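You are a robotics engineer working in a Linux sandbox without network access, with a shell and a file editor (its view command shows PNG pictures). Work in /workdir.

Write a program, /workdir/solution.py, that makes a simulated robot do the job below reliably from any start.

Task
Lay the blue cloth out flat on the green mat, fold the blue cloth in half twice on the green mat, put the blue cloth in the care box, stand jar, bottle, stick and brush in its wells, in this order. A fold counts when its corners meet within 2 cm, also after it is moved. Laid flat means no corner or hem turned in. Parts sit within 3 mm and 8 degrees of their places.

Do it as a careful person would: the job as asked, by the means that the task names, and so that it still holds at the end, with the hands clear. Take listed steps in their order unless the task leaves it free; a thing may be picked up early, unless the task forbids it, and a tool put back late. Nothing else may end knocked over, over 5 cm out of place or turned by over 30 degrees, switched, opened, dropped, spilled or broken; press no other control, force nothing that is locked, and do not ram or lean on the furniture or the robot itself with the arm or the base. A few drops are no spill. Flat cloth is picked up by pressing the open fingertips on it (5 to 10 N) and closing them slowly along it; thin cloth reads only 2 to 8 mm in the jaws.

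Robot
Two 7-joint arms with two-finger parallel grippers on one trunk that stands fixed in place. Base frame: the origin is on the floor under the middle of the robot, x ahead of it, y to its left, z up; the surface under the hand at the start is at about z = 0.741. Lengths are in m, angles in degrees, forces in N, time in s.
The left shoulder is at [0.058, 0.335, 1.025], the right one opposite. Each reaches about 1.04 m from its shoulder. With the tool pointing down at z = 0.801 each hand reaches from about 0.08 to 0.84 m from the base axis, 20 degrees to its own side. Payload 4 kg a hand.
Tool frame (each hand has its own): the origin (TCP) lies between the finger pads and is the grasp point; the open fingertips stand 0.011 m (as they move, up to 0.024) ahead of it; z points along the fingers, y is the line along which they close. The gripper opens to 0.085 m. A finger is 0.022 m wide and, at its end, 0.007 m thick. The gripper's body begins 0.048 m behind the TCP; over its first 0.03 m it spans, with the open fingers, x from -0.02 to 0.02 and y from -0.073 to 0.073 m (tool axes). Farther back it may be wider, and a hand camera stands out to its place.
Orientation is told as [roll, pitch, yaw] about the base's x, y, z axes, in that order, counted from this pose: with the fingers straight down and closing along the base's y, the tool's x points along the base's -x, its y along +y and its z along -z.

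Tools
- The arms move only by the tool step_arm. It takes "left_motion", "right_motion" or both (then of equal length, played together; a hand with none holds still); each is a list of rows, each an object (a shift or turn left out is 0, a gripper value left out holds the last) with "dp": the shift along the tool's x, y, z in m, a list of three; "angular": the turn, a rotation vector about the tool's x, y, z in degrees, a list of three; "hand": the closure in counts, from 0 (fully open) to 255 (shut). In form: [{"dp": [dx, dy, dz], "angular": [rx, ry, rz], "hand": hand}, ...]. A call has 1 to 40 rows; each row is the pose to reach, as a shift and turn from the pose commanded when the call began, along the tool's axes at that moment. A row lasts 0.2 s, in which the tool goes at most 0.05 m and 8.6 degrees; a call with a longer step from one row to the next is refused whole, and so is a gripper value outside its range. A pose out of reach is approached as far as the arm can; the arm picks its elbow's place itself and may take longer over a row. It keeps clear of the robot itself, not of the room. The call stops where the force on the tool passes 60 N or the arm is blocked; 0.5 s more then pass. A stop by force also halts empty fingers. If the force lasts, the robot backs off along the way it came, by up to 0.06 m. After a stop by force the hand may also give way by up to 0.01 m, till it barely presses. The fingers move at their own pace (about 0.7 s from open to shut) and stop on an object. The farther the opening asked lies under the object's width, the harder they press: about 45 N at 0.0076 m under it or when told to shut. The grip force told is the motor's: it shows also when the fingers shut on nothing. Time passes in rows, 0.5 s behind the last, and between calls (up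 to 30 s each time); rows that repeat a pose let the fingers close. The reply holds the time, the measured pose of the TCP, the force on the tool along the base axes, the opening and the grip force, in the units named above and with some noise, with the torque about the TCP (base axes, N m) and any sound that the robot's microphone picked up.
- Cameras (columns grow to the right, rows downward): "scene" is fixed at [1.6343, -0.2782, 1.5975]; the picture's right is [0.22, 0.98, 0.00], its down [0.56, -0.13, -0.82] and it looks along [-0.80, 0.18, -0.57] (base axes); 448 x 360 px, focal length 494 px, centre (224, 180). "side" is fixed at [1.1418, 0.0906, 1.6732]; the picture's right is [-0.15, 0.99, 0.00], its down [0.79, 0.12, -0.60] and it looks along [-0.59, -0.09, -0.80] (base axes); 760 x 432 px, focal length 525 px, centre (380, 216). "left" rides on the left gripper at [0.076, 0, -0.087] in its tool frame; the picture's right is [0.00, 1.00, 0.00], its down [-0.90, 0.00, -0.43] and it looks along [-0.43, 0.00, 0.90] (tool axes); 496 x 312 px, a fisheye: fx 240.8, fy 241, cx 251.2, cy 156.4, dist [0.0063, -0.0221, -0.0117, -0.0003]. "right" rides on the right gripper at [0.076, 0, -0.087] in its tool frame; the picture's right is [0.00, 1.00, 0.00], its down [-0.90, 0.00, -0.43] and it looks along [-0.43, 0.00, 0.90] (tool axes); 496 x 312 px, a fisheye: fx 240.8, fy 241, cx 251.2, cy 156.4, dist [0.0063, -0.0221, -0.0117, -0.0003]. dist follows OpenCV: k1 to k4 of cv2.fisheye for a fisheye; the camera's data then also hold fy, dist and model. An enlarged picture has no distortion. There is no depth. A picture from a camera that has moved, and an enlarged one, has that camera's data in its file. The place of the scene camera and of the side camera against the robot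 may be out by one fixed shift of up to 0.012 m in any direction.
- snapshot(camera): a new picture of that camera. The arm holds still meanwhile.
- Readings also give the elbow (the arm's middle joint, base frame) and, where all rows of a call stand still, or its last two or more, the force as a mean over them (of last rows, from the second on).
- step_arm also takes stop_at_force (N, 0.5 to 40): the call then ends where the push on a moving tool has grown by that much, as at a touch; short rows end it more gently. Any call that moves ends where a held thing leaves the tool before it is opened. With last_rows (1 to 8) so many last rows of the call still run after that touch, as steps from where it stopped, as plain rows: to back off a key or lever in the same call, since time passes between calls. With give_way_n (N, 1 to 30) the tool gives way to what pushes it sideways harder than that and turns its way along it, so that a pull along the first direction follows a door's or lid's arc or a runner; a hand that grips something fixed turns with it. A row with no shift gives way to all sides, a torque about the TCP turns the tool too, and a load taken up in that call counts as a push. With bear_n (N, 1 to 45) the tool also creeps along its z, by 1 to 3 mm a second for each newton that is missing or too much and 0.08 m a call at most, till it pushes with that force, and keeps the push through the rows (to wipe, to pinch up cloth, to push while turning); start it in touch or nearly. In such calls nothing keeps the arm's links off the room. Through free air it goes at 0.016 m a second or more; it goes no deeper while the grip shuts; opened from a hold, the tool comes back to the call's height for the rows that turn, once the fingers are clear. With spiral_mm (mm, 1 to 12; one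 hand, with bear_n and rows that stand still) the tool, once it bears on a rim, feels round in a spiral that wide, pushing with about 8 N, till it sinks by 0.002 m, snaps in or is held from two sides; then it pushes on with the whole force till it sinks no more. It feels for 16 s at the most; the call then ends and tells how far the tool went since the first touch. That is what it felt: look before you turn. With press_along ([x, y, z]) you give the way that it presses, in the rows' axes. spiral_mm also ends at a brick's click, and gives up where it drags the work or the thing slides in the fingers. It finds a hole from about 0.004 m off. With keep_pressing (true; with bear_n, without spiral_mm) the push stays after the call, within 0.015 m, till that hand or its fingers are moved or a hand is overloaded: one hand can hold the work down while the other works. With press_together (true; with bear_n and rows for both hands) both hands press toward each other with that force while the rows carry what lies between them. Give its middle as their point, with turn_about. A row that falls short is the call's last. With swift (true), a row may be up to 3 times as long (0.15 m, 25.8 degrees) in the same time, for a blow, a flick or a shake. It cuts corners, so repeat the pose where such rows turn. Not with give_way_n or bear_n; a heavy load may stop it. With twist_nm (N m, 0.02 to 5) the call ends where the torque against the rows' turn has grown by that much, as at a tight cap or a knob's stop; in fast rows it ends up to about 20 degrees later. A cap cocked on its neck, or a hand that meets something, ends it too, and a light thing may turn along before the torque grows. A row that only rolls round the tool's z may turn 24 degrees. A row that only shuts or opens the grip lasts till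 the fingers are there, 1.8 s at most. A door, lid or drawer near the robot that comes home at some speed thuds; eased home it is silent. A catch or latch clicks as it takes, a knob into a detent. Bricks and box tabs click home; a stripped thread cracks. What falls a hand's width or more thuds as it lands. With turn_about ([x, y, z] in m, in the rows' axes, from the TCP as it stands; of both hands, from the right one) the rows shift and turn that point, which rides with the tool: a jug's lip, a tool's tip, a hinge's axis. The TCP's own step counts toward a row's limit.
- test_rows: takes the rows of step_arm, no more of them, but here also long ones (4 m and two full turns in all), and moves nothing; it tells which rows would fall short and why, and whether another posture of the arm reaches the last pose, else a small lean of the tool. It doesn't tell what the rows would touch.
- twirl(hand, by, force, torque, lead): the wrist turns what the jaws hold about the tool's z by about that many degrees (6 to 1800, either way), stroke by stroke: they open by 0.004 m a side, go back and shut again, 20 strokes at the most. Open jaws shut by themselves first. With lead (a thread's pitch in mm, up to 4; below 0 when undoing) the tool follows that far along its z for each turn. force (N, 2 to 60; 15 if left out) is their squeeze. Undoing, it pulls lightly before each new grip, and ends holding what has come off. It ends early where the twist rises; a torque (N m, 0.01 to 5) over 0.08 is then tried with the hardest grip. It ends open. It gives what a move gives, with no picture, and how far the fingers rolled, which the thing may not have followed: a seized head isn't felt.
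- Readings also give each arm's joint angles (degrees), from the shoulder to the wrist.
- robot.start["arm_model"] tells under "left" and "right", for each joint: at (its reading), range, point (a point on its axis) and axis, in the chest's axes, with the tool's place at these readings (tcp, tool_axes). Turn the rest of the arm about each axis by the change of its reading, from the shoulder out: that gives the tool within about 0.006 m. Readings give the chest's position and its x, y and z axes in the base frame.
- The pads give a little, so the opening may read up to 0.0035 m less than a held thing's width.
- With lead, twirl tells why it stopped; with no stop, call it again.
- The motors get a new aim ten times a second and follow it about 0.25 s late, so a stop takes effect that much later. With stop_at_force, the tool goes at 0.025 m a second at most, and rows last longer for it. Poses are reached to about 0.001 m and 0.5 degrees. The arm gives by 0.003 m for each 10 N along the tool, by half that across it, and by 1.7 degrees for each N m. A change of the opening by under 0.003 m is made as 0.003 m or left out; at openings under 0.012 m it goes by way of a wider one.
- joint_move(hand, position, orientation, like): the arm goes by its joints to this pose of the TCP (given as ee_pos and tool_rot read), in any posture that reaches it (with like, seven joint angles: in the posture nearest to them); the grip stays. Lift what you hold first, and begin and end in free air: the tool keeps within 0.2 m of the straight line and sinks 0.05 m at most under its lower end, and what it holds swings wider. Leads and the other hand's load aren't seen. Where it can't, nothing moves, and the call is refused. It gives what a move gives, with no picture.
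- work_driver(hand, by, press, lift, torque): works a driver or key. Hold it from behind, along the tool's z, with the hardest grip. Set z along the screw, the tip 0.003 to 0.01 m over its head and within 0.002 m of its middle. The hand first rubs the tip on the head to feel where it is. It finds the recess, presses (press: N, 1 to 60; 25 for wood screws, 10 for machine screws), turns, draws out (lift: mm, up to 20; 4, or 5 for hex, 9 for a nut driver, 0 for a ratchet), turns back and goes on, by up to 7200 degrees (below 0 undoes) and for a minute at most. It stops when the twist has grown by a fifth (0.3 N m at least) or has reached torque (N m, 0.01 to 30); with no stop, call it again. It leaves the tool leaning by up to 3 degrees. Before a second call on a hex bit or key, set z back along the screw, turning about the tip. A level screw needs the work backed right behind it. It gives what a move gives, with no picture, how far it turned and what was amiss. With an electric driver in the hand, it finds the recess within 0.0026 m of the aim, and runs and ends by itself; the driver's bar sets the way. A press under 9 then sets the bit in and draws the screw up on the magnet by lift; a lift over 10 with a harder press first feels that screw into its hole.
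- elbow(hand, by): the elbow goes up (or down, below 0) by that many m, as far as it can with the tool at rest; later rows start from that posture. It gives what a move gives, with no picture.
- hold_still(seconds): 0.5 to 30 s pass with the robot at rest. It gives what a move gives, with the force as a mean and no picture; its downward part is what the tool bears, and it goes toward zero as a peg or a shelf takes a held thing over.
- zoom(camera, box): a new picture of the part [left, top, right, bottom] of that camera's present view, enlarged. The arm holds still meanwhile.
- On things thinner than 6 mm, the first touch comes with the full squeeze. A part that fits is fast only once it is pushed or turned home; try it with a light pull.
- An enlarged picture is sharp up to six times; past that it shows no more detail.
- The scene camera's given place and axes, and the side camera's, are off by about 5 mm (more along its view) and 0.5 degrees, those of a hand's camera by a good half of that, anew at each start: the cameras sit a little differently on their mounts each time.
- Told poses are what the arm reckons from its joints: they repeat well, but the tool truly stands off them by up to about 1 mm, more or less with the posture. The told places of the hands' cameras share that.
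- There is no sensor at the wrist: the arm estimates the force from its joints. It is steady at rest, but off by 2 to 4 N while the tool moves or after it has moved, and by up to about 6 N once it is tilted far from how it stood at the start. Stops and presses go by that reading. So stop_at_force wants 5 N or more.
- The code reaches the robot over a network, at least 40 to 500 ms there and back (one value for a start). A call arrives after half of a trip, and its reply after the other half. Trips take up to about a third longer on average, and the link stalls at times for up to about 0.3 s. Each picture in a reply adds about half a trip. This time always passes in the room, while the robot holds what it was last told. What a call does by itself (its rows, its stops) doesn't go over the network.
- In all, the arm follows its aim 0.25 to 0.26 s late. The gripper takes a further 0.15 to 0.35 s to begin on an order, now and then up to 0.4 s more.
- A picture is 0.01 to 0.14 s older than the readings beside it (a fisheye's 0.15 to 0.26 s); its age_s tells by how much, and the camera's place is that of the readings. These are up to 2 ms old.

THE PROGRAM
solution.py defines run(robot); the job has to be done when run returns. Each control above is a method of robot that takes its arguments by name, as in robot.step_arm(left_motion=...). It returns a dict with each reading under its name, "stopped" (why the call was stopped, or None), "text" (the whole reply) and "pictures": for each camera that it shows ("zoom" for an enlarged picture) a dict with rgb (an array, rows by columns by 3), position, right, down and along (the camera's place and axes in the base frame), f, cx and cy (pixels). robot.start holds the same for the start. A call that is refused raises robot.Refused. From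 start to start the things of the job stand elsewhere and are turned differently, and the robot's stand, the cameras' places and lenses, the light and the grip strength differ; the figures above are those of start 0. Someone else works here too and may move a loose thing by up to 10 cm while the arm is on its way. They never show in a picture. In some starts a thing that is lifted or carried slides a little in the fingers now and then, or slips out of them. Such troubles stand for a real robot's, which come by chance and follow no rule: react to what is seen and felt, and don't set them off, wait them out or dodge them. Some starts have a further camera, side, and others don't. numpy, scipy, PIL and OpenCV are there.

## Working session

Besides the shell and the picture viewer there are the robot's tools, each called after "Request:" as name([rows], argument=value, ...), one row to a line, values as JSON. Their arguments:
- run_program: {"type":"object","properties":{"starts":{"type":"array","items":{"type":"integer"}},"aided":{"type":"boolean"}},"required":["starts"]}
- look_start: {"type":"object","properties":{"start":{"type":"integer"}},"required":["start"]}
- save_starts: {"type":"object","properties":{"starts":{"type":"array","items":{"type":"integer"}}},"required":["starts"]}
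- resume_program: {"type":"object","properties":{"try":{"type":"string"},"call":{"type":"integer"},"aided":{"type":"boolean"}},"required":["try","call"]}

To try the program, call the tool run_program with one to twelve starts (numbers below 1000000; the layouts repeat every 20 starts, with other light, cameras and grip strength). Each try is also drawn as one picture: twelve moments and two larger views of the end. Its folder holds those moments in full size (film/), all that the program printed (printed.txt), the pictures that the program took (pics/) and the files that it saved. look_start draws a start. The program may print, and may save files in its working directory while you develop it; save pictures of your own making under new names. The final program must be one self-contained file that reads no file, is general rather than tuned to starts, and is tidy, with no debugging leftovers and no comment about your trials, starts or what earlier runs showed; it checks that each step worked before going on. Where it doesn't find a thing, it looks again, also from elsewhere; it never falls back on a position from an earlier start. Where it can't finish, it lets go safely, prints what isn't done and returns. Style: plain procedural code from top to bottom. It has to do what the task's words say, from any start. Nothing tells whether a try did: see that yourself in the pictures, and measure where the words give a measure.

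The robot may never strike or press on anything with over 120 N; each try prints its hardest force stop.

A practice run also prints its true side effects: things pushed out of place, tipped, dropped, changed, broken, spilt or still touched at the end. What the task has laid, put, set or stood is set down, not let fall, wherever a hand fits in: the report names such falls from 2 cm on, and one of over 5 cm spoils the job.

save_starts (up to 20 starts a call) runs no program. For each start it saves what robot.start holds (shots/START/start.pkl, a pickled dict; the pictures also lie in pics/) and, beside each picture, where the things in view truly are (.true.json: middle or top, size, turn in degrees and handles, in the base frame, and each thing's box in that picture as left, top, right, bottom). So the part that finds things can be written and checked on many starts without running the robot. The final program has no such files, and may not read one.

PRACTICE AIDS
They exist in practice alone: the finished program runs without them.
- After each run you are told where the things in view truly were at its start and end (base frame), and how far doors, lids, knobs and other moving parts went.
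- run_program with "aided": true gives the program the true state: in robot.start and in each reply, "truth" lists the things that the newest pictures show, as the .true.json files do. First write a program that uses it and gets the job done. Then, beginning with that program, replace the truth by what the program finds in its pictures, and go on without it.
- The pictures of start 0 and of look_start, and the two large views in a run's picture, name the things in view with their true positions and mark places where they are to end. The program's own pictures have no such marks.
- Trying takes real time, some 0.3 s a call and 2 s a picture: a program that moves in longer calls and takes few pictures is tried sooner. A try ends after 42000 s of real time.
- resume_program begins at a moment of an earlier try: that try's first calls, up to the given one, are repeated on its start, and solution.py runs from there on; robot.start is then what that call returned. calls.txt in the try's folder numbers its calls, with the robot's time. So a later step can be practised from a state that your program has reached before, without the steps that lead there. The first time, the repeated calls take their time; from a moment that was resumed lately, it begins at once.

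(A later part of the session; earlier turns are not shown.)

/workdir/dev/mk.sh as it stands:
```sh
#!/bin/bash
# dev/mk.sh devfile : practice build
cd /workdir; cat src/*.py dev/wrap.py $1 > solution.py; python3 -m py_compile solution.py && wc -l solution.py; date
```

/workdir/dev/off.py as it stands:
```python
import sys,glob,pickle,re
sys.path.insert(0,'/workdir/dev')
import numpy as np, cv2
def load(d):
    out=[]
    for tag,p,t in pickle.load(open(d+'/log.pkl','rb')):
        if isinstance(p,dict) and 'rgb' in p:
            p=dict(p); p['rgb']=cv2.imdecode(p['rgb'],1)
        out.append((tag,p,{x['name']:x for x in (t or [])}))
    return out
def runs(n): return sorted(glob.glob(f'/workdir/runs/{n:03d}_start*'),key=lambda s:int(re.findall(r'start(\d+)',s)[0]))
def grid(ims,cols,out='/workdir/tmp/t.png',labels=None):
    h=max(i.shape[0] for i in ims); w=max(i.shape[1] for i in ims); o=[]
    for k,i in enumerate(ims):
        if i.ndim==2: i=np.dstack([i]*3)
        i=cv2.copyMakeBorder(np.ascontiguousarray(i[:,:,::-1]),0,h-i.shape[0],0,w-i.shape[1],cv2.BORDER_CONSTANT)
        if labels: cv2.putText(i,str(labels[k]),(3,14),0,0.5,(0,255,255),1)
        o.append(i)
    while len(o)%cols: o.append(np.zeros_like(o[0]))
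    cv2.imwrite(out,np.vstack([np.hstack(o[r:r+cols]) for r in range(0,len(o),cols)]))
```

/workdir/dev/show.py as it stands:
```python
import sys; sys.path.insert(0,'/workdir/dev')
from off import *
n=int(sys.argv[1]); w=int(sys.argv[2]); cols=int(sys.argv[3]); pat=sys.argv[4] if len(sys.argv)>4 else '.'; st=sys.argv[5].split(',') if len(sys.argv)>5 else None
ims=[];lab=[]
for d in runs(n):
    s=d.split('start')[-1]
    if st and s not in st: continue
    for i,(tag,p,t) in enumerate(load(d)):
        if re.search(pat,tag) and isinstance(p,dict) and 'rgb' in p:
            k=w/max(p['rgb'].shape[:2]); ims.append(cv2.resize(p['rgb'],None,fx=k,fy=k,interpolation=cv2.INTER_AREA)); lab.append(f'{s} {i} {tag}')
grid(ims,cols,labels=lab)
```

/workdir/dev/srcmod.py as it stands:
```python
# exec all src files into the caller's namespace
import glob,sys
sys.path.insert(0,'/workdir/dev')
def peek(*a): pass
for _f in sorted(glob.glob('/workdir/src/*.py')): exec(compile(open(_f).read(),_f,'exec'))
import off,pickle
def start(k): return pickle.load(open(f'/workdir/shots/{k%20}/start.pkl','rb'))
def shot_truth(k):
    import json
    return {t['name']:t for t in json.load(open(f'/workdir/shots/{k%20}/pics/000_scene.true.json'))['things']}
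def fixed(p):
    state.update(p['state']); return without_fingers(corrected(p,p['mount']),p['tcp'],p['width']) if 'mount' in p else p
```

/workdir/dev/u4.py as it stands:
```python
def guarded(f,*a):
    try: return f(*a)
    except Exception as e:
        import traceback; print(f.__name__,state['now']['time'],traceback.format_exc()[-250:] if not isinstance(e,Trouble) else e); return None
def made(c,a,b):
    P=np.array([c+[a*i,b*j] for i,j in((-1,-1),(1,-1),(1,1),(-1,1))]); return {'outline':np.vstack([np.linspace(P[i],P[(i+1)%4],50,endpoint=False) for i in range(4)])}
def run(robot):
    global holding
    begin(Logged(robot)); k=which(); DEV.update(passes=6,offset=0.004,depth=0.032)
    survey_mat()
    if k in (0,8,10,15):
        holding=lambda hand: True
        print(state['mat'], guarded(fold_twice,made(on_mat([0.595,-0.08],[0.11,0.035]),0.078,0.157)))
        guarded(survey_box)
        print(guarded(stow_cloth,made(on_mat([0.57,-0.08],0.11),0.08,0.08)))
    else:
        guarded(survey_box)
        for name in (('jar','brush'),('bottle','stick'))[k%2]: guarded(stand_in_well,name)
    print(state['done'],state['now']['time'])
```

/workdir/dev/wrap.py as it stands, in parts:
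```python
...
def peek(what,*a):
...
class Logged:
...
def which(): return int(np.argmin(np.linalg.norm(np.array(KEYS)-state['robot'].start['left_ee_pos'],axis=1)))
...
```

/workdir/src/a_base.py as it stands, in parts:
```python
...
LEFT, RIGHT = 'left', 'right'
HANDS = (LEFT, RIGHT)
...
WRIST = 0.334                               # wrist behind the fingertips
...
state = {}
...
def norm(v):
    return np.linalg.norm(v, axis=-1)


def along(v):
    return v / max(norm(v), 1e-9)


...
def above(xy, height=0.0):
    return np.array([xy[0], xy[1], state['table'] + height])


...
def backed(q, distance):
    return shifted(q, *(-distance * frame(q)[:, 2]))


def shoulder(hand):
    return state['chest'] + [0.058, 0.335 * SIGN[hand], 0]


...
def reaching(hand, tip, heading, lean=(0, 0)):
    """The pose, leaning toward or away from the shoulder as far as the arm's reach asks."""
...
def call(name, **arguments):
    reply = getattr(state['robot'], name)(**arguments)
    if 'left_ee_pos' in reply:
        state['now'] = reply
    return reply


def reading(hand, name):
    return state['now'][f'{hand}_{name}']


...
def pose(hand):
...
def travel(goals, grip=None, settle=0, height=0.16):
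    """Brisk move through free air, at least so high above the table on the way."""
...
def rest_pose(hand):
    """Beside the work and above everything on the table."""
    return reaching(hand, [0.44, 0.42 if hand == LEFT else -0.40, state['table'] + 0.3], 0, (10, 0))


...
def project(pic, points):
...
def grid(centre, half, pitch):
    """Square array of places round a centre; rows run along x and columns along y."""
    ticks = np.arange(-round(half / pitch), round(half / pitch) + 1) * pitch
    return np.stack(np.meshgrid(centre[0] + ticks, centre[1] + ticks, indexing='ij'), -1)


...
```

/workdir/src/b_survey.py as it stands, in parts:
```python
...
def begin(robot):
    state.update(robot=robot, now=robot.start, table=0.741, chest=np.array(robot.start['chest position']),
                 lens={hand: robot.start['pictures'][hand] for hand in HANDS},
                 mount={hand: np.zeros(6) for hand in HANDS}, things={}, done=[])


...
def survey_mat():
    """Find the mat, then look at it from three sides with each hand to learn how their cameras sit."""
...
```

View /workdir/runs/020_start5/film.png

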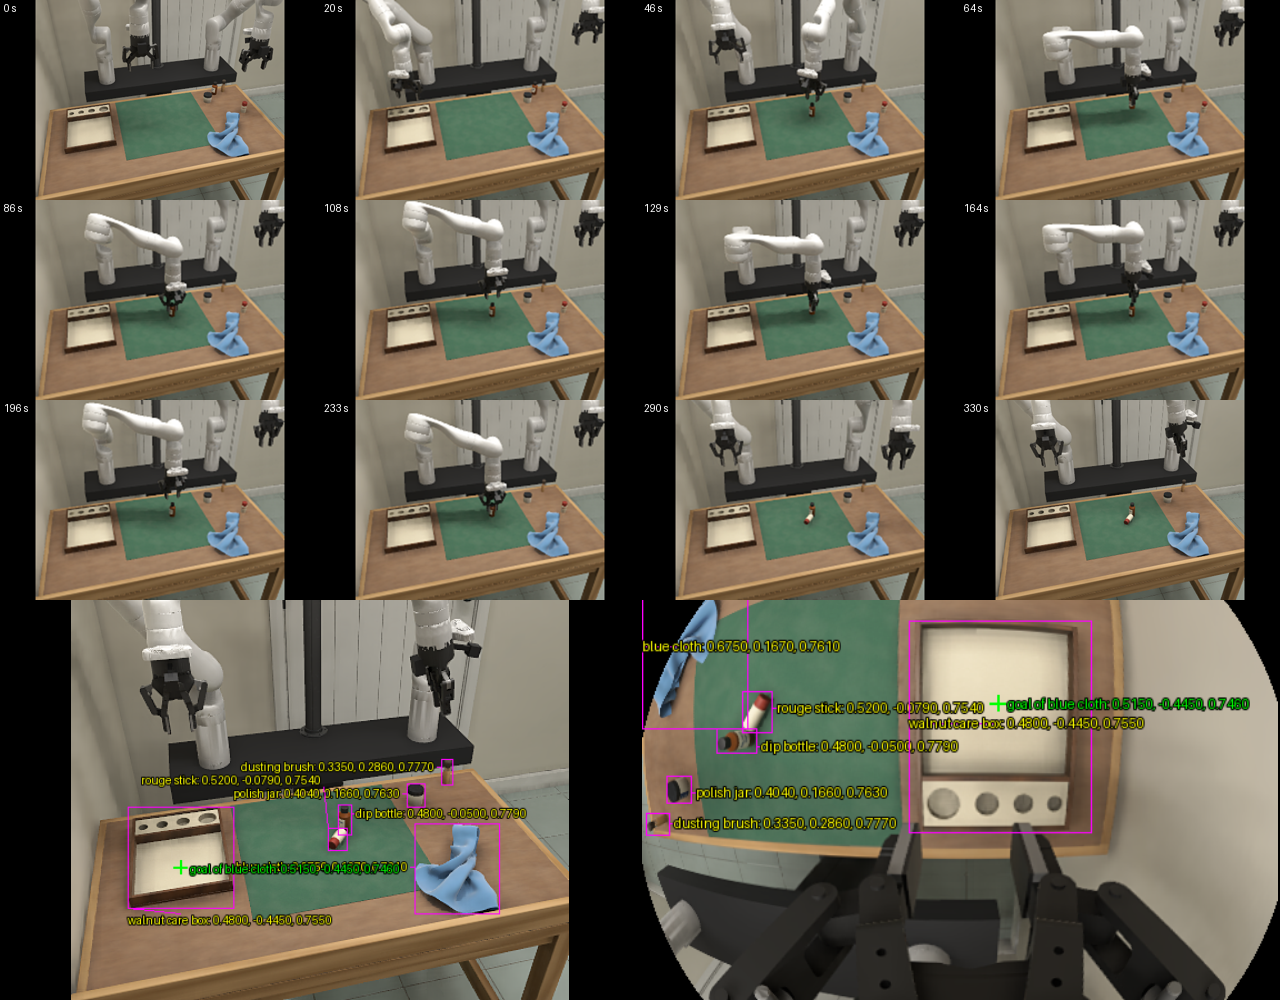

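```bash
cd /workdir && for s in 12 14; do echo == $s; cut -c1-170 runs/020_start$s/notes.txt | tail -n +2; done; python3 - <<'E'
import sys; sys.path.insert(0,'dev')
from srcmod import *
for s in (12,14):
    print('==',s)
    for i,(tag,p,T) in enumerate(off.load(f'runs/020_start{s}')):
        if i<9: continue
        tr={k:T[v]['centre'][:2] for k,v in dict(jar='polish jar',brush='dusting brush').items() if v in T}
        print(i,tag,p['cam'],p['time'],{k:np.round(v,3).tolist() for k,v in p['state']['things'].items()},tr)
E
python3 dev/show.py 20 300 6 'reach_over|look_round|in_well' 12
```

```text
== 12
34.7 take left jar 0.0437 24.1 ([2.5, 0.6], 0.74, 0)
52.8 take right jar 0.0433 23.3 ([1.0, -0.1], 0.741, 0)
79.8 take left jar 0.0437 23.3 ([2.6, -1.5], 0.741, 0)
95.0 take right jar 0.0433 23.9 ([1.5, -0.7], 0.741, 0)
122.1 take left jar 0.0433 24.0 ([3.4, -1.8], 0.741, 0)
137.1 take right jar 0.0433 23.6 ([0.7, -0.5], 0.741, 0)
150.4 aim jar [-0.0004, 0.0] [-0.1003, 0.1998] ([0.0, -0.5], 0.779, 0) [1.0, 2.5]
154.2 down [0.0002, -0.0002, 0.0025] [-2.3, 0.4, 0.5]
158.2 in well jar [-0.0012, -0.0012] ([0.0, -0.5], 0.75, 0)
== 14
33.7 take left jar 0.0432 22.4 ([0.5, -0.5], 0.74, 0)
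51.6 take left jar 0.0432 22.8 ([1.2, 0.4], 0.74, 0)
69.5 take left jar 0.0432 23.0 ([1.4, -0.2], 0.74, 0)
87.7 take right jar 0.0432 22.8 ([-0.9, -1.0], 0.741, 0)
101.5 aim jar [-0.0005, 0.0004] [-0.2002, 0.0997] ([-0.2, 0.0], 0.779, 0) [1.2, 2.0]
105.4 down [0.0, -0.0005, 0.0021] [-1.3, 1.4, 2.6]
109.8 in well jar [0.0, -0.0025] ([-0.2, -1.0], 0.75, 0)
== 12
9 guarded/survey_box right 21.6 {'jar': [0.481, -0.052], 'bottle': [0.476, 0.441], 'stick': [0.427, 0.347], 'brush': [0.504, -0.393]} {'jar': [0.488, 0.265], 'brush': [0.505, 0.332]}
10 reach_over/look_round left 25.0 {'jar': [0.481, -0.052], 'bottle': [0.476, 0.441], 'stick': [0.427, 0.347], 'brush': [0.504, -0.393]} {'jar': [0.488, 0.265], 'brush': [0.505, 0.332]}
11 stand_in_well/reach_over left 28.9 {'jar': [0.481, -0.052], 'bottle': [0.476, 0.441], 'stick': [0.427, 0.347], 'brush': [0.504, -0.393]} {'jar': [0.488, 0.265], 'brush': [0.505, 0.332]}
12 stand_in_well/reach_over right 46.8 {'jar': [0.481, -0.052], 'bottle': [0.476, 0.441], 'stick': [0.427, 0.347], 'brush': [0.504, -0.393]} {'jar': [0.482, -0.051], 'brush': [0.505, 0.332]}
13 stand_in_well/put_in_well right 62.5 {'jar': [0.481, -0.052], 'bottle': [0.476, 0.441], 'stick': [0.427, 0.347], 'brush': [0.504, -0.393]} {'jar': [0.535, -0.274], 'brush': [0.505, 0.332]}
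14 stand_in_well/reach_over left 74.1 {'jar': [0.481, -0.052], 'bottle': [0.476, 0.441], 'stick': [0.427, 0.347], 'brush': [0.504, -0.393]} {'jar': [0.48, -0.051], 'brush': [0.505, 0.332]}
15 stand_in_well/reach_over right 89.1 {'jar': [0.481, -0.052], 'bottle': [0.476, 0.441], 'stick': [0.427, 0.347], 'brush': [0.504, -0.393]} {'jar': [0.482, -0.052], 'brush': [0.505, 0.332]}
16 stand_in_well/put_in_well right 104.6 {'jar': [0.481, -0.052], 'bottle': [0.476, 0.441], 'stick': [0.427, 0.347], 'brush': [0.504, -0.393]} {'jar': [0.535, -0.274], 'brush': [0.505, 0.332]}
17 stand_in_well/reach_over left 116.3 {'jar': [0.481, -0.052], 'bottle': [0.476, 0.441], 'stick': [0.427, 0.347], 'brush': [0.504, -0.393]} {'jar': [0.48, -0.05], 'brush': [0.505, 0.332]}
18 stand_in_well/reach_over right 131.3 {'jar': [0.481, -0.052], 'bottle': [0.476, 0.441], 'stick': [0.427, 0.347], 'brush': [0.504, -0.393]} {'jar': [0.482, -0.053], 'brush': [0.505, 0.332]}
19 stand_in_well/put_in_well right 146.7 {'jar': [0.481, -0.052], 'bottle': [0.476, 0.441], 'stick': [0.427, 0.347], 'brush': [0.504, -0.393]} {'jar': [0.536, -0.274], 'brush': [0.505, 0.332]}
20 stand_in_well/in_well right 158.2 {'jar': [0.481, -0.052], 'bottle': [0.476, 0.441], 'stick': [0.427, 0.347], 'brush': [0.504, -0.393]} {'jar': [0.476, -0.273], 'brush': [0.505, 0.332]}
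21 stand_in_well/reach_over right 161.4 {'jar': [0.481, -0.052], 'bottle': [0.476, 0.441], 'stick': [0.427, 0.347], 'brush': [0.504, -0.393]} {'jar': [0.476, -0.273], 'brush': [0.505, 0.332]}
22 reach_over/look_round left 164.7 {'jar': [0.481, -0.052], 'bottle': [0.476, 0.441], 'stick': [0.427, 0.347], 'brush': [0.504, -0.393]} {'jar': [0.476, -0.273], 'brush': [0.505, 0.332]}
23 stand_in_well/reach_over right 168.6 {'jar': [0.481, -0.052], 'bottle': [0.476, 0.441], 'stick': [0.427, 0.347], 'brush': [0.504, -0.393]} {'jar': [0.476, -0.273], 'brush': [0.505, 0.332]}
24 stand_in_well/reach_over right 170.9 {'jar': [0.481, -0.052], 'bottle': [0.476, 0.441], 'stick': [0.427, 0.347], 'brush': [0.504, -0.393]} {'jar': [0.476, -0.273], 'brush': [0.505, 0.332]}
25 stand_in_well/reach_over right 173.6 {'jar': [0.481, -0.052], 'bottle': [0.476, 0.441], 'stick': [0.427, 0.347], 'brush': [0.504, -0.393]} {'jar': [0.476, -0.273], 'brush': [0.505, 0.332]}
26 stand_in_well/reach_over right 175.9 {'jar': [0.481, -0.052], 'bottle': [0.476, 0.441], 'stick': [0.427, 0.347], 'brush': [0.504, -0.393]} {'jar': [0.476, -0.273], 'brush': [0.505, 0.332]}
27 stand_in_well/reach_over right 178.5 {'jar': [0.481, -0.052], 'bottle': [0.476, 0.441], 'stick': [0.427, 0.347], 'brush': [0.504, -0.393]} {'jar': [0.476, -0.273], 'brush': [0.505, 0.332]}
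28 stand_in_well/reach_over right 181.0 {'jar': [0.481, -0.052], 'bottle': [0.476, 0.441], 'stick': [0.427, 0.347], 'brush': [0.504, -0.393]} {'jar': [0.476, -0.273], 'brush': [0.505, 0.332]}
29 stand_in_well/reach_over right 183.6 {'jar': [0.481, -0.052], 'bottle': [0.476, 0.441], 'stick': [0.427, 0.347], 'brush': [0.504, -0.393]} {'jar': [0.476, -0.273], 'brush': [0.505, 0.332]}
30 stand_in_well/reach_over right 186.1 {'jar': [0.481, -0.052], 'bottle': [0.476, 0.441], 'stick': [0.427, 0.347], 'brush': [0.504, -0.393]} {'jar': [0.476, -0.273], 'brush': [0.505, 0.332]}
31 stand_in_well/reach_over right 188.7 {'jar': [0.481, -0.052], 'bottle': [0.476, 0.441], 'stick': [0.427, 0.347], 'brush': [0.504, -0.393]} {'jar': [0.476, -0.273], 'brush': [0.505, 0.332]}
32 stand_in_well/reach_over right 191.2 {'jar': [0.481, -0.052], 'bottle': [0.476, 0.441], 'stick': [0.427, 0.347], 'brush': [0.504, -0.393]} {'jar': [0.476, -0.273], 'brush': [0.505, 0.332]}
33 stand_in_well/reach_over right 193.7 {'jar': [0.481, -0.052], 'bottle': [0.476, 0.441], 'stick': [0.427, 0.347], 'brush': [0.504, -0.393]} {'jar': [0.476, -0.273], 'brush': [0.505, 0.332]}
34 stand_in_well/reach_over right 196.3 {'jar': [0.481, -0.052], 'bottle': [0.476, 0.441], 'stick': [0.427, 0.347], 'brush': [0.504, -0.393]} {'jar': [0.476, -0.273], 'brush': [0.505, 0.332]}
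35 stand_in_well/reach_over right 198.8 {'jar': [0.481, -0.052], 'bottle': [0.476, 0.441], 'stick': [0.427, 0.347], 'brush': [0.504, -0.393]} {'jar': [0.476, -0.273], 'brush': [0.505, 0.332]}
36 stand_in_well/reach_over right 201.4 {'jar': [0.481, -0.052], 'bottle': [0.476, 0.441], 'stick': [0.427, 0.347], 'brush': [0.504, -0.393]} {'jar': [0.476, -0.273], 'brush': [0.505, 0.332]}
== 14
9 guarded/survey_box right 21.0 {'jar': [0.511, -0.05], 'bottle': [0.532, -0.32], 'stick': [0.727, 0.281], 'brush': [0.555, -0.462]} {'jar': [0.49, 0.242], 'brush': [0.498, 0.157]}
10 reach_over/look_round left 24.4 {'jar': [0.511, -0.05], 'bottle': [0.532, -0.32], 'stick': [0.727, 0.281], 'brush': [0.555, -0.462]} {'jar': [0.49, 0.242], 'brush': [0.498, 0.157]}
11 stand_in_well/reach_over left 28.2 {'jar': [0.511, -0.05], 'bottle': [0.532, -0.32], 'stick': [0.727, 0.281], 'brush': [0.555, -0.462]} {'jar': [0.49, 0.242], 'brush': [0.498, 0.157]}
12 stand_in_well/reach_over left 43.8 {'jar': [0.511, -0.05], 'bottle': [0.532, -0.32], 'stick': [0.727, 0.281], 'brush': [0.555, -0.462]} {'jar': [0.502, 0.252], 'brush': [0.498, 0.157]}
13 stand_in_well/reach_over left 46.1 {'jar': [0.511, -0.05], 'bottle': [0.532, -0.32], 'stick': [0.727, 0.281], 'brush': [0.555, -0.462]} {'jar': [0.502, 0.252], 'brush': [0.498, 0.157]}
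14 stand_in_well/reach_over left 61.6 {'jar': [0.511, -0.05], 'bottle': [0.532, -0.32], 'stick': [0.727, 0.281], 'brush': [0.555, -0.462]} {'jar': [0.509, 0.269], 'brush': [0.498, 0.157]}
15 stand_in_well/reach_over left 63.9 {'jar': [0.511, -0.05], 'bottle': [0.532, -0.32], 'stick': [0.727, 0.281], 'brush': [0.555, -0.462]} {'jar': [0.509, 0.269], 'brush': [0.498, 0.157]}
16 stand_in_well/reach_over right 81.8 {'jar': [0.511, -0.05], 'bottle': [0.532, -0.32], 'stick': [0.727, 0.281], 'brush': [0.555, -0.462]} {'jar': [0.51, -0.05], 'brush': [0.498, 0.157]}
17 stand_in_well/put_in_well right 97.9 {'jar': [0.511, -0.05], 'bottle': [0.532, -0.32], 'stick': [0.727, 0.281], 'brush': [0.555, -0.462]} {'jar': [0.586, -0.374], 'brush': [0.498, 0.157]}
18 stand_in_well/in_well right 109.8 {'jar': [0.511, -0.05], 'bottle': [0.532, -0.32], 'stick': [0.727, 0.281], 'brush': [0.555, -0.462]} {'jar': [0.526, -0.374], 'brush': [0.498, 0.157]}
19 stand_in_well/reach_over right 112.8 {'jar': [0.511, -0.05], 'bottle': [0.532, -0.32], 'stick': [0.727, 0.281], 'brush': [0.555, -0.462]} {'jar': [0.526, -0.374], 'brush': [0.498, 0.157]}
20 stand_in_well/reach_over right 115.4 {'jar': [0.511, -0.05], 'bottle': [0.532, -0.32], 'stick': [0.727, 0.281], 'brush': [0.555, -0.462]} {'jar': [0.526, -0.374], 'brush': [0.498, 0.157]}
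21 stand_in_well/reach_over right 118.1 {'jar': [0.511, -0.05], 'bottle': [0.532, -0.32], 'stick': [0.727, 0.281], 'brush': [0.555, -0.462]} {'jar': [0.526, -0.374], 'brush': [0.498, 0.157]}
22 stand_in_well/reach_over right 120.4 {'jar': [0.511, -0.05], 'bottle': [0.532, -0.32], 'stick': [0.727, 0.281], 'brush': [0.555, -0.462]} {'jar': [0.526, -0.374], 'brush': [0.498, 0.157]}
23 stand_in_well/reach_over right 122.9 {'jar': [0.511, -0.05], 'bottle': [0.532, -0.32], 'stick': [0.727, 0.281], 'brush': [0.555, -0.462]} {'jar': [0.526, -0.374], 'brush': [0.498, 0.157]}
24 stand_in_well/reach_over right 125.3 {'jar': [0.511, -0.05], 'bottle': [0.532, -0.32], 'stick': [0.727, 0.281], 'brush': [0.555, -0.462]} {'jar': [0.526, -0.374], 'brush': [0.498, 0.157]}
25 stand_in_well/reach_over right 127.8 {'jar': [0.511, -0.05], 'bottle': [0.532, -0.32], 'stick': [0.727, 0.281], 'brush': [0.555, -0.462]} {'jar': [0.526, -0.374], 'brush': [0.498, 0.157]}
26 stand_in_well/reach_over right 130.1 {'jar': [0.511, -0.05], 'bottle': [0.532, -0.32], 'stick': [0.727, 0.281], 'brush': [0.555, -0.462]} {'jar': [0.526, -0.374], 'brush': [0.498, 0.157]}
27 stand_in_well/reach_over right 132.6 {'jar': [0.511, -0.05], 'bottle': [0.532, -0.32], 'stick': [0.727, 0.281], 'brush': [0.555, -0.462]} {'jar': [0.526, -0.374], 'brush': [0.498, 0.157]}
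28 stand_in_well/reach_over right 135.0 {'jar': [0.511, -0.05], 'bottle': [0.532, -0.32], 'stick': [0.727, 0.281], 'brush': [0.555, -0.462]} {'jar': [0.526, -0.374], 'brush': [0.498, 0.157]}
29 stand_in_well/reach_over right 137.5 {'jar': [0.511, -0.05], 'bottle': [0.532, -0.32], 'stick': [0.727, 0.281], 'brush': [0.555, -0.462]} {'jar': [0.526, -0.374], 'brush': [0.498, 0.157]}
30 stand_in_well/reach_over right 139.8 {'jar': [0.511, -0.05], 'bottle': [0.532, -0.32], 'stick': [0.727, 0.281], 'brush': [0.555, -0.462]} {'jar': [0.526, -0.374], 'brush': [0.498, 0.157]}
31 stand_in_well/reach_over right 142.4 {'jar': [0.511, -0.05], 'bottle': [0.532, -0.32], 'stick': [0.727, 0.281], 'brush': [0.555, -0.462]} {'jar': [0.526, -0.374], 'brush': [0.498, 0.157]}
32 stand_in_well/reach_over right 144.8 {'jar': [0.511, -0.05], 'bottle': [0.532, -0.32], 'stick': [0.727, 0.281], 'brush': [0.555, -0.462]} {'jar': [0.526, -0.374], 'brush': [0.498, 0.157]}
33 stand_in_well/reach_over right 147.1 {'jar': [0.511, -0.05], 'bottle': [0.532, -0.32], 'stick': [0.727, 0.281], 'brush': [0.555, -0.462]} {'jar': [0.526, -0.374], 'brush': [0.498, 0.157]}
34 stand_in_well/reach_over right 149.5 {'jar': [0.511, -0.05], 'bottle': [0.532, -0.32], 'stick': [0.727, 0.281], 'brush': [0.555, -0.462]} {'jar': [0.526, -0.374], 'brush': [0.498, 0.157]}
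```

View /workdir/tmp/t.png

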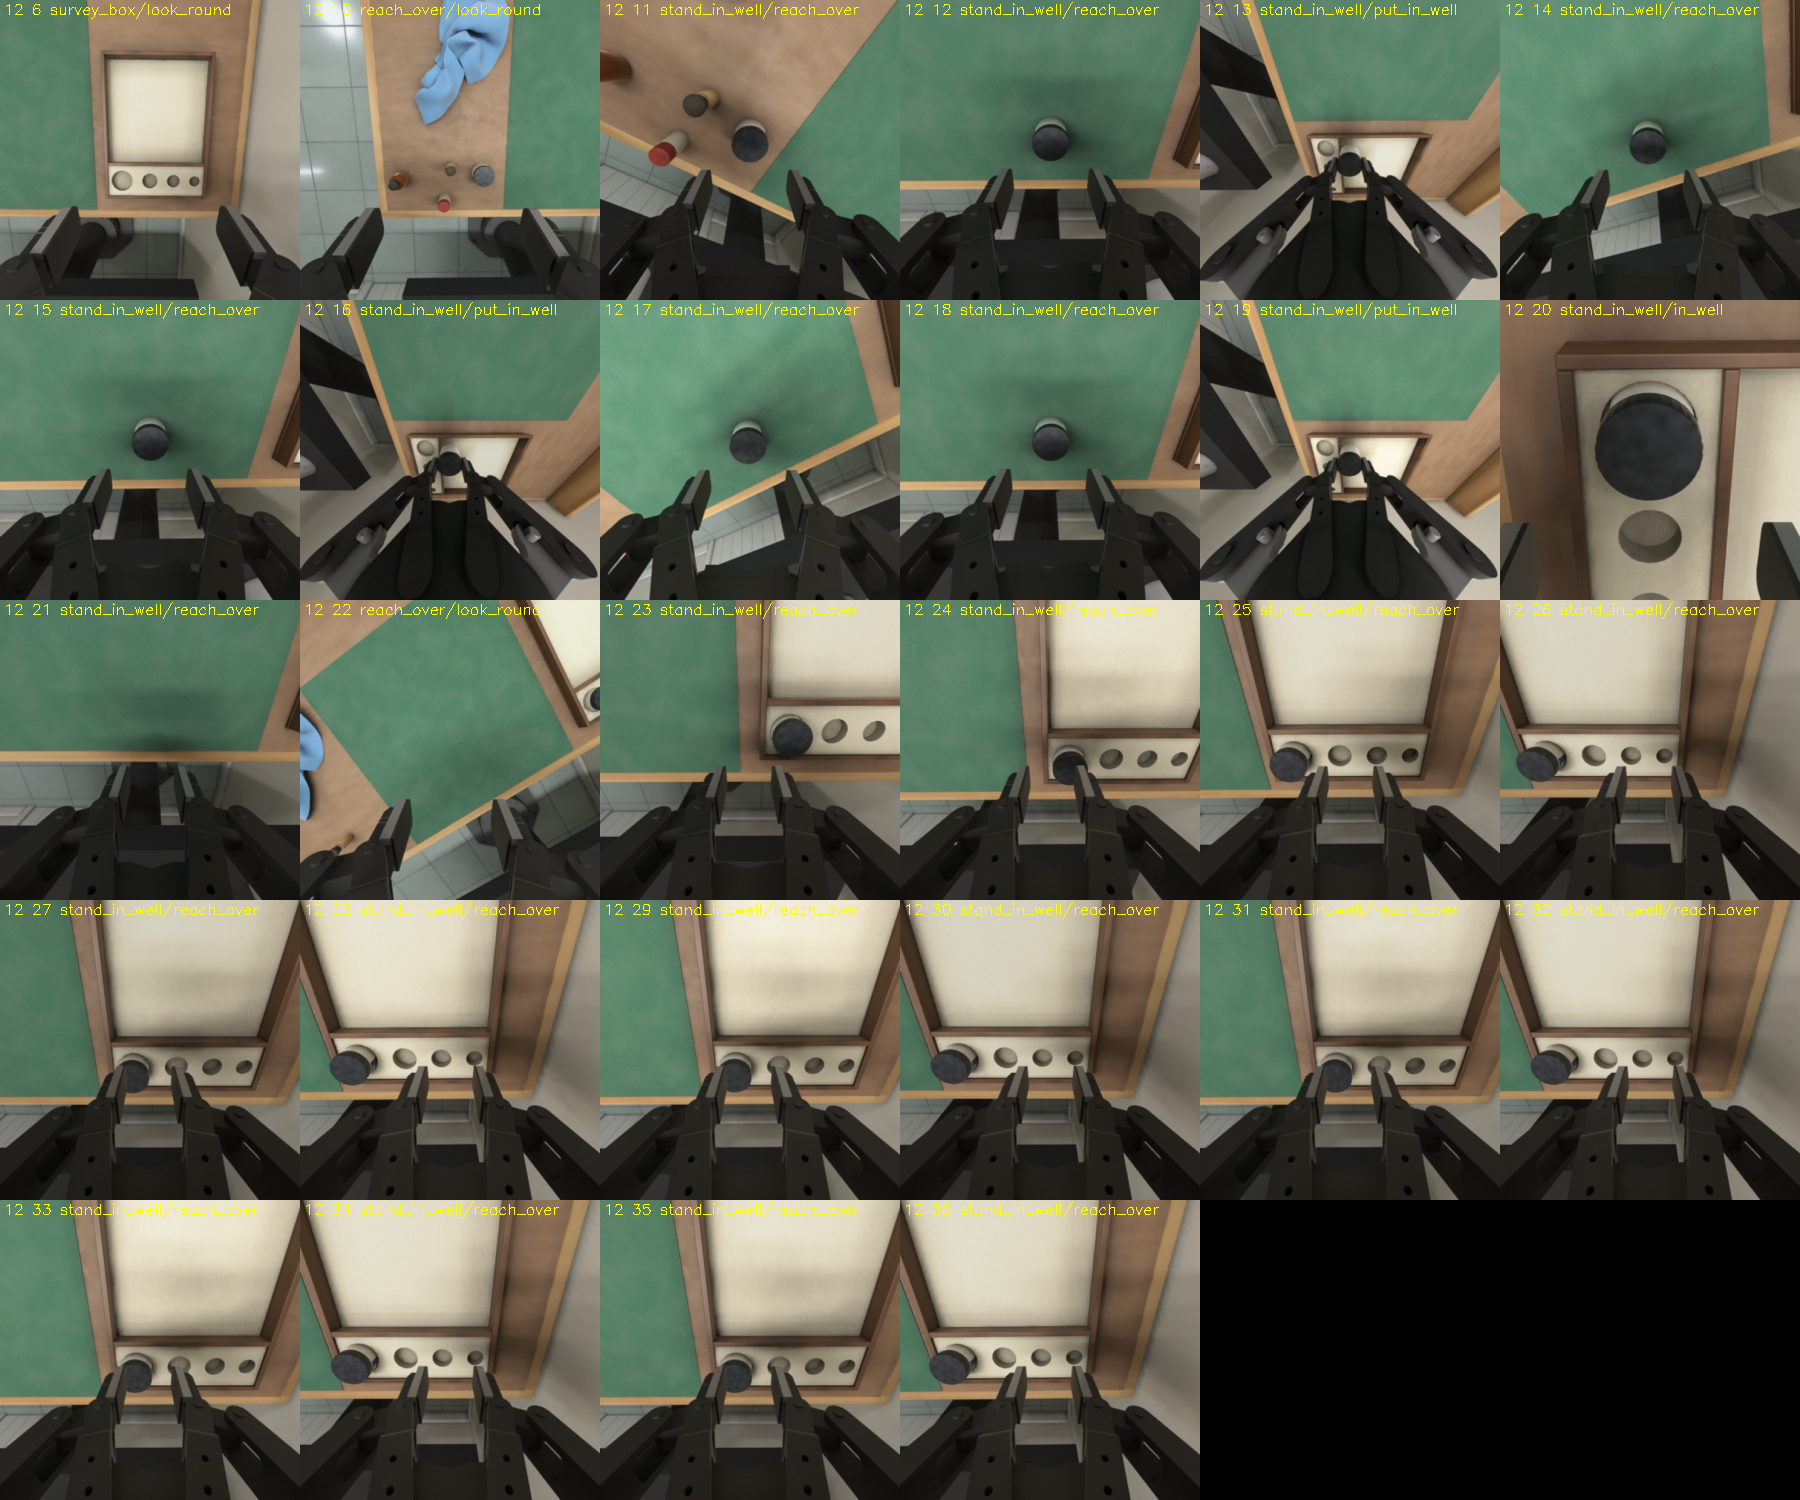

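```bash
cd /workdir
python3 - <<'E'
import sys; sys.path.insert(0,'dev')
from srcmod import *
N=dict(jar='polish jar',bottle='dip bottle',stick='rouge stick',brush='dusting brush')
ims=[];lab=[]
for name,v in N.items():
    c=[]
    for d in off.runs(20):
        for i,(tag,p,T) in enumerate(off.load(d)):
            if v in T and p['cam'] in HANDS and p.get('model')!='fisheye':
                P=np.array(T[v]['centre']); uv=project(p,P); D=norm(P-p['position']); r=int(p['f']*0.05/D)
                if r<uv[0]<p['rgb'].shape[1]-r and r<uv[1]<p['rgb'].shape[0]-r and 'put_in' not in tag:
                    el=np.degrees(np.arcsin((p['position'][2]-P[2])/D))
                    c.append((T[v]['tilt'],el,D,d[-2:],i,p['rgb'][int(uv[1])-r:int(uv[1])+r,int(uv[0])-r:int(uv[0])+r]))
    st=sorted([x for x in c if x[0]<10 and x[2]<0.3],key=lambda x:x[1]); ly=[x for x in c if x[0]>10]
    pick=[st[int(k*(len(st)-1))] for k in (0,0.03,0.1,0.3,0.9)]+ly[:: max(1,len(ly)//3)][:3]
    pick+= st[1:9-len(pick)]
    for x in pick[:8]: ims.append(cv2.resize(x[5],(220,220),interpolation=cv2.INTER_CUBIC)); lab.append(f'{x[3]} {x[4]} t{x[0]} e{x[1]:.0f} d{x[2]:.2f}')
off.grid(ims,8,labels=lab)
for d in off.runs(20):
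    T=off.load(d)[-1][2]
    for v in N.values():
        if v in T and T[v]['tilt']>10: print(d,T[v])
E
```

```text
/workdir/runs/020_start1 {'name': 'rouge stick', 'centre': [0.544, -0.238, 0.759], 'size': [0.025, 0.025, 0.058], 'yaw': -1.0, 'tilt': 90, 'foot_top_z': [0.745, 0.773]}
/workdir/runs/020_start2 {'name': 'dusting brush', 'centre': [0.493, 0.119, 0.751], 'size': [0.02, 0.02, 0.074], 'yaw': -141.0, 'tilt': 89, 'foot_top_z': [0.738, 0.763]}
/workdir/runs/020_start5 {'name': 'rouge stick', 'centre': [0.52, -0.079, 0.754], 'size': [0.025, 0.025, 0.058], 'yaw': 49.0, 'tilt': 90, 'foot_top_z': [0.737, 0.771]}
```

View /workdir/tmp/t.png

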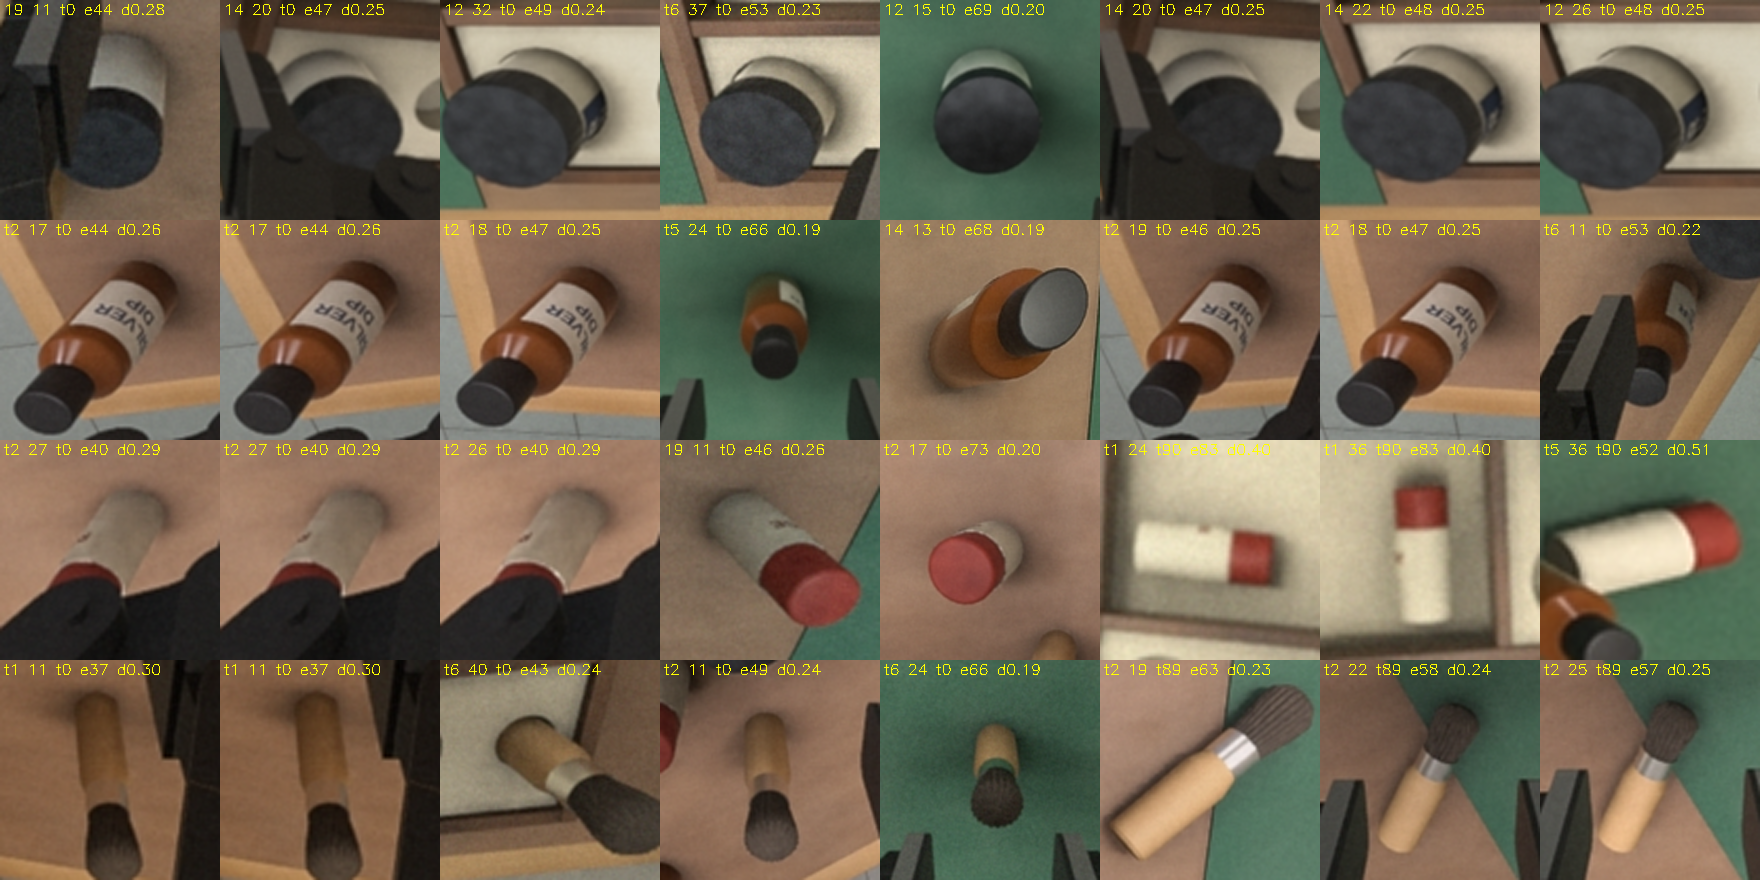

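```bash
cd /workdir && cat > dev/u5.py <<'E'
def sw(tag,hand=RIGHT):
    q=pose(hand); S=shoulder(hand); W=backed(q,WRIST)[:3]; a=along(W-S); up=along(np.array([0,0,1.])-a[2]*a); e=np.array(reading(hand,'elbow'))-S
    peek('say',tag,np.round(q[:4],2),'swivel',round(np.degrees(np.arctan2(e@np.cross(up,a),e@up))),reading(hand,'elbow'),reading(hand,'joint angles'))
def run(robot):
    begin(Logged(robot)); k=which(); sw('start'); survey_mat(); sw('survey'); sw('surveyL',LEFT)
    W=state['mat']+[-0.135,-0.33]; R=np.array([0.48,-0.05])
    def to(p,h,head,tag,**kw): travel({RIGHT:reaching(RIGHT,above(p,h),head),LEFT:rest_pose(LEFT)},height=0.08); sw(tag)
    def el(by):
        try: r=call('elbow',hand=RIGHT,by=by); peek('say',r['text'][-260:].replace('\n',' | ')); sw('elbow')
        except Exception as e: peek('say','refused',str(e))
    if k==9:
        to(R,0.08,0,'relay0'); call('hold_still',seconds=2); sw('still'); to(R,0.08,90,'relay90'); call('hold_still',seconds=2); sw('still'); el(0.3)
        to(W+[0.06,0],0.08,90,'well'); to(W,0.08,90,'well'); to(R,0.08,0,'relay0'); el(0.3); to(R,0.08,90,'relay90')
    elif k==8:
        to(R,0.08,0,'relay0'); el(0.3); to(R,0.08,-90,'relay-90'); to(W+[0.06,0],0.08,-90,'well'); to(W,0.08,-90,'well'); to(R,0.08,0,'relay0'); to(R,0.08,-90,'relay-90'); to(R,0.08,0,'relay0'); to(W,0.08,0,'well0'); to(R,0.08,0,'relay0'); to(W,0.08,0,'well0')
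    else:
        to(R,0.08,90,'relay90'); el(0.3); to(R,0.08,0,'relay0'); to(W+[0.06,0],0.08,0,'well'); to(W,0.08,0,'well'); to(W,0.08,-70,'well-70'); to(W,0.08,-140,'well-140'); to(R,0.08,90,'relay90'); to(R,0.08,0,'relay0'); to(W,0.08,0,'well0'); el(0.3); el(0.3)
E
bash dev/mk.sh dev/u5.py; python3 -c "
import pickle; s=pickle.load(open('shots/0/start.pkl','rb')); import pprint; pprint.pprint(s['arm_model']['right'],width=200)"
```

```text
1339 solution.py
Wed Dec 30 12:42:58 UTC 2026
{'at': [22.61, 23.9, -17.86, 71.64, 7.16, 85.54, 140.4],
 'axis': [[0.0, 0.0, 1.0], [-0.3845, 0.9231, 0.0], [-0.3739, -0.1558, -0.9143], [-0.6249, 0.7708, 0.1243], [-0.7682, -0.6354, 0.078], [-0.6373, 0.7706, 0.0], [0.0002, 0.0002, 1.0]],
 'point': [[0.06, -0.33, -0.1284], [0.0621, -0.335, 0.0], [0.1432, -0.3081, 0.1923], [0.2179, -0.2704, 0.3855], [0.374, -0.133, 0.37], [0.4553, -0.0656, 0.3618], [0.4551, -0.0655, 0.1943]],
 'range': [[-175.0, 175.0], [-126.0, 126.0], [-175.0, 175.0], [2.0, 145.0], [-175.0, 175.0], [-117.0, 117.0], [-175.0, 175.0]],
 'slides': [False, False, False, False, False, False, False],
 'tcp': [0.4551, -0.0655, 0.0523],
 'tool_axes': [[-1.0, 0.0002, 0.0002], [0.0002, 1.0, -0.0002], [-0.0002, -0.0002, -1.0]]}
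```

Request:
run_program(starts=[8,9,5], aided=true)

```text
start 8: the program ran to its end; ended at 36 s after 20 calls; force stops 0; side effects: none; picture: runs/021_start8/film.png
truly, at the start (base frame, m): blue cloth middle [0.659, 0.123, 0.759], its own corners [[0.548, 0.148, 0.741], [0.644, 0.109, 0.741], [0.791, 0.177, 0.741], [0.623, 0.043, 0.742]], 29% lying open; green mat top [0.51, -0.15, 0.741], turned -90.0 degrees; care box top [0.515, -0.495, 0.746], turned -90.0 degrees; polish jar middle [0.332, 0.242, 0.763], turned 135.0 degrees; dip bottle middle [0.407, 0.249, 0.777], turned -65.0 degrees; rouge stick middle [0.376, 0.109, 0.769], turned 44.0 degrees; dusting brush middle [0.351, 0.154, 0.777], turned -10.0 degrees; walnut care box middle [0.48, -0.495, 0.755], turned -90.0 degrees
truly, at the end (base frame, m): blue cloth middle [0.659, 0.123, 0.759], its own corners [[0.548, 0.148, 0.741], [0.644, 0.109, 0.741], [0.791, 0.177, 0.741], [0.623, 0.043, 0.742]], 29% lying open; green mat top [0.51, -0.15, 0.741], turned -90.0 degrees; care box top [0.515, -0.495, 0.746], turned -90.0 degrees; polish jar middle [0.332, 0.242, 0.763], turned 135.0 degrees; dip bottle middle [0.407, 0.249, 0.777], turned -65.0 degrees; rouge stick middle [0.376, 0.109, 0.769], turned 44.0 degrees; dusting brush middle [0.351, 0.154, 0.777], turned -10.0 degrees; walnut care box middle [0.48, -0.495, 0.755], turned -90.0 degrees

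start 9: the program ran to its end; ended at 31 s after 19 calls; force stops 0; side effects: none; picture: runs/021_start9/film.png
truly, at the start (base frame, m): blue cloth middle [0.734, 0.141, 0.758], its own corners [[0.625, 0.186, 0.741], [0.713, 0.167, 0.74], [0.871, 0.123, 0.741], [0.707, 0.061, 0.743]], 24% lying open; green mat top [0.61, -0.15, 0.741], turned -90.0 degrees; care box top [0.615, -0.495, 0.746], turned -90.0 degrees; polish jar middle [0.52, 0.123, 0.763], turned -129.0 degrees; dip bottle middle [0.481, 0.258, 0.777], turned 50.0 degrees; rouge stick middle [0.434, 0.146, 0.769], turned 85.0 degrees; dusting brush middle [0.629, 0.244, 0.777], turned 178.0 degrees
truly, at the end (base frame, m): blue cloth middle [0.734, 0.141, 0.758], its own corners [[0.625, 0.186, 0.741], [0.713, 0.167, 0.74], [0.871, 0.123, 0.741], [0.707, 0.061, 0.743]], 24% lying open; green mat top [0.61, -0.15, 0.741], turned -90.0 degrees; care box top [0.615, -0.495, 0.746], turned -90.0 degrees; polish jar middle [0.52, 0.123, 0.763], turned -129.0 degrees; dip bottle middle [0.481, 0.258, 0.777], turned 50.0 degrees; rouge stick middle [0.434, 0.146, 0.769], turned 85.0 degrees; dusting brush middle [0.629, 0.244, 0.777], turned 178.0 degrees

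start 5: the program ran to its end; ended at 38 s after 21 calls; force stops 0; side effects: none; picture: runs/021_start5/film.png
truly, at the start (base frame, m): blue cloth middle [0.675, 0.167, 0.761], its own corners [[0.562, 0.206, 0.741], [0.654, 0.179, 0.74], [0.805, 0.167, 0.741], [0.638, 0.085, 0.742]], 28% lying open; green mat top [0.51, -0.1, 0.741], turned -90.0 degrees; care box top [0.515, -0.445, 0.746], turned -90.0 degrees; polish jar middle [0.404, 0.166, 0.763], turned -88.0 degrees; dip bottle middle [0.346, 0.23, 0.777], turned 8.0 degrees; rouge stick middle [0.535, 0.307, 0.769], turned 68.0 degrees; dusting brush middle [0.335, 0.286, 0.777], turned -109.0 degrees; walnut care box middle [0.48, -0.445, 0.755], turned -90.0 degrees
truly, at the end (base frame, m): blue cloth middle [0.675, 0.167, 0.761], its own corners [[0.562, 0.206, 0.741], [0.654, 0.179, 0.74], [0.805, 0.167, 0.741], [0.638, 0.085, 0.742]], 28% lying open; green mat top [0.51, -0.1, 0.741], turned -90.0 degrees; care box top [0.515, -0.445, 0.746], turned -90.0 degrees; polish jar middle [0.404, 0.166, 0.763], turned -88.0 degrees; dip bottle middle [0.346, 0.23, 0.777], turned 8.0 degrees; rouge stick middle [0.535, 0.307, 0.769], turned 68.0 degrees; dusting brush middle [0.335, 0.286, 0.777], turned -109.0 degrees; walnut care box middle [0.48, -0.445, 0.755], turned -90.0 degrees
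```

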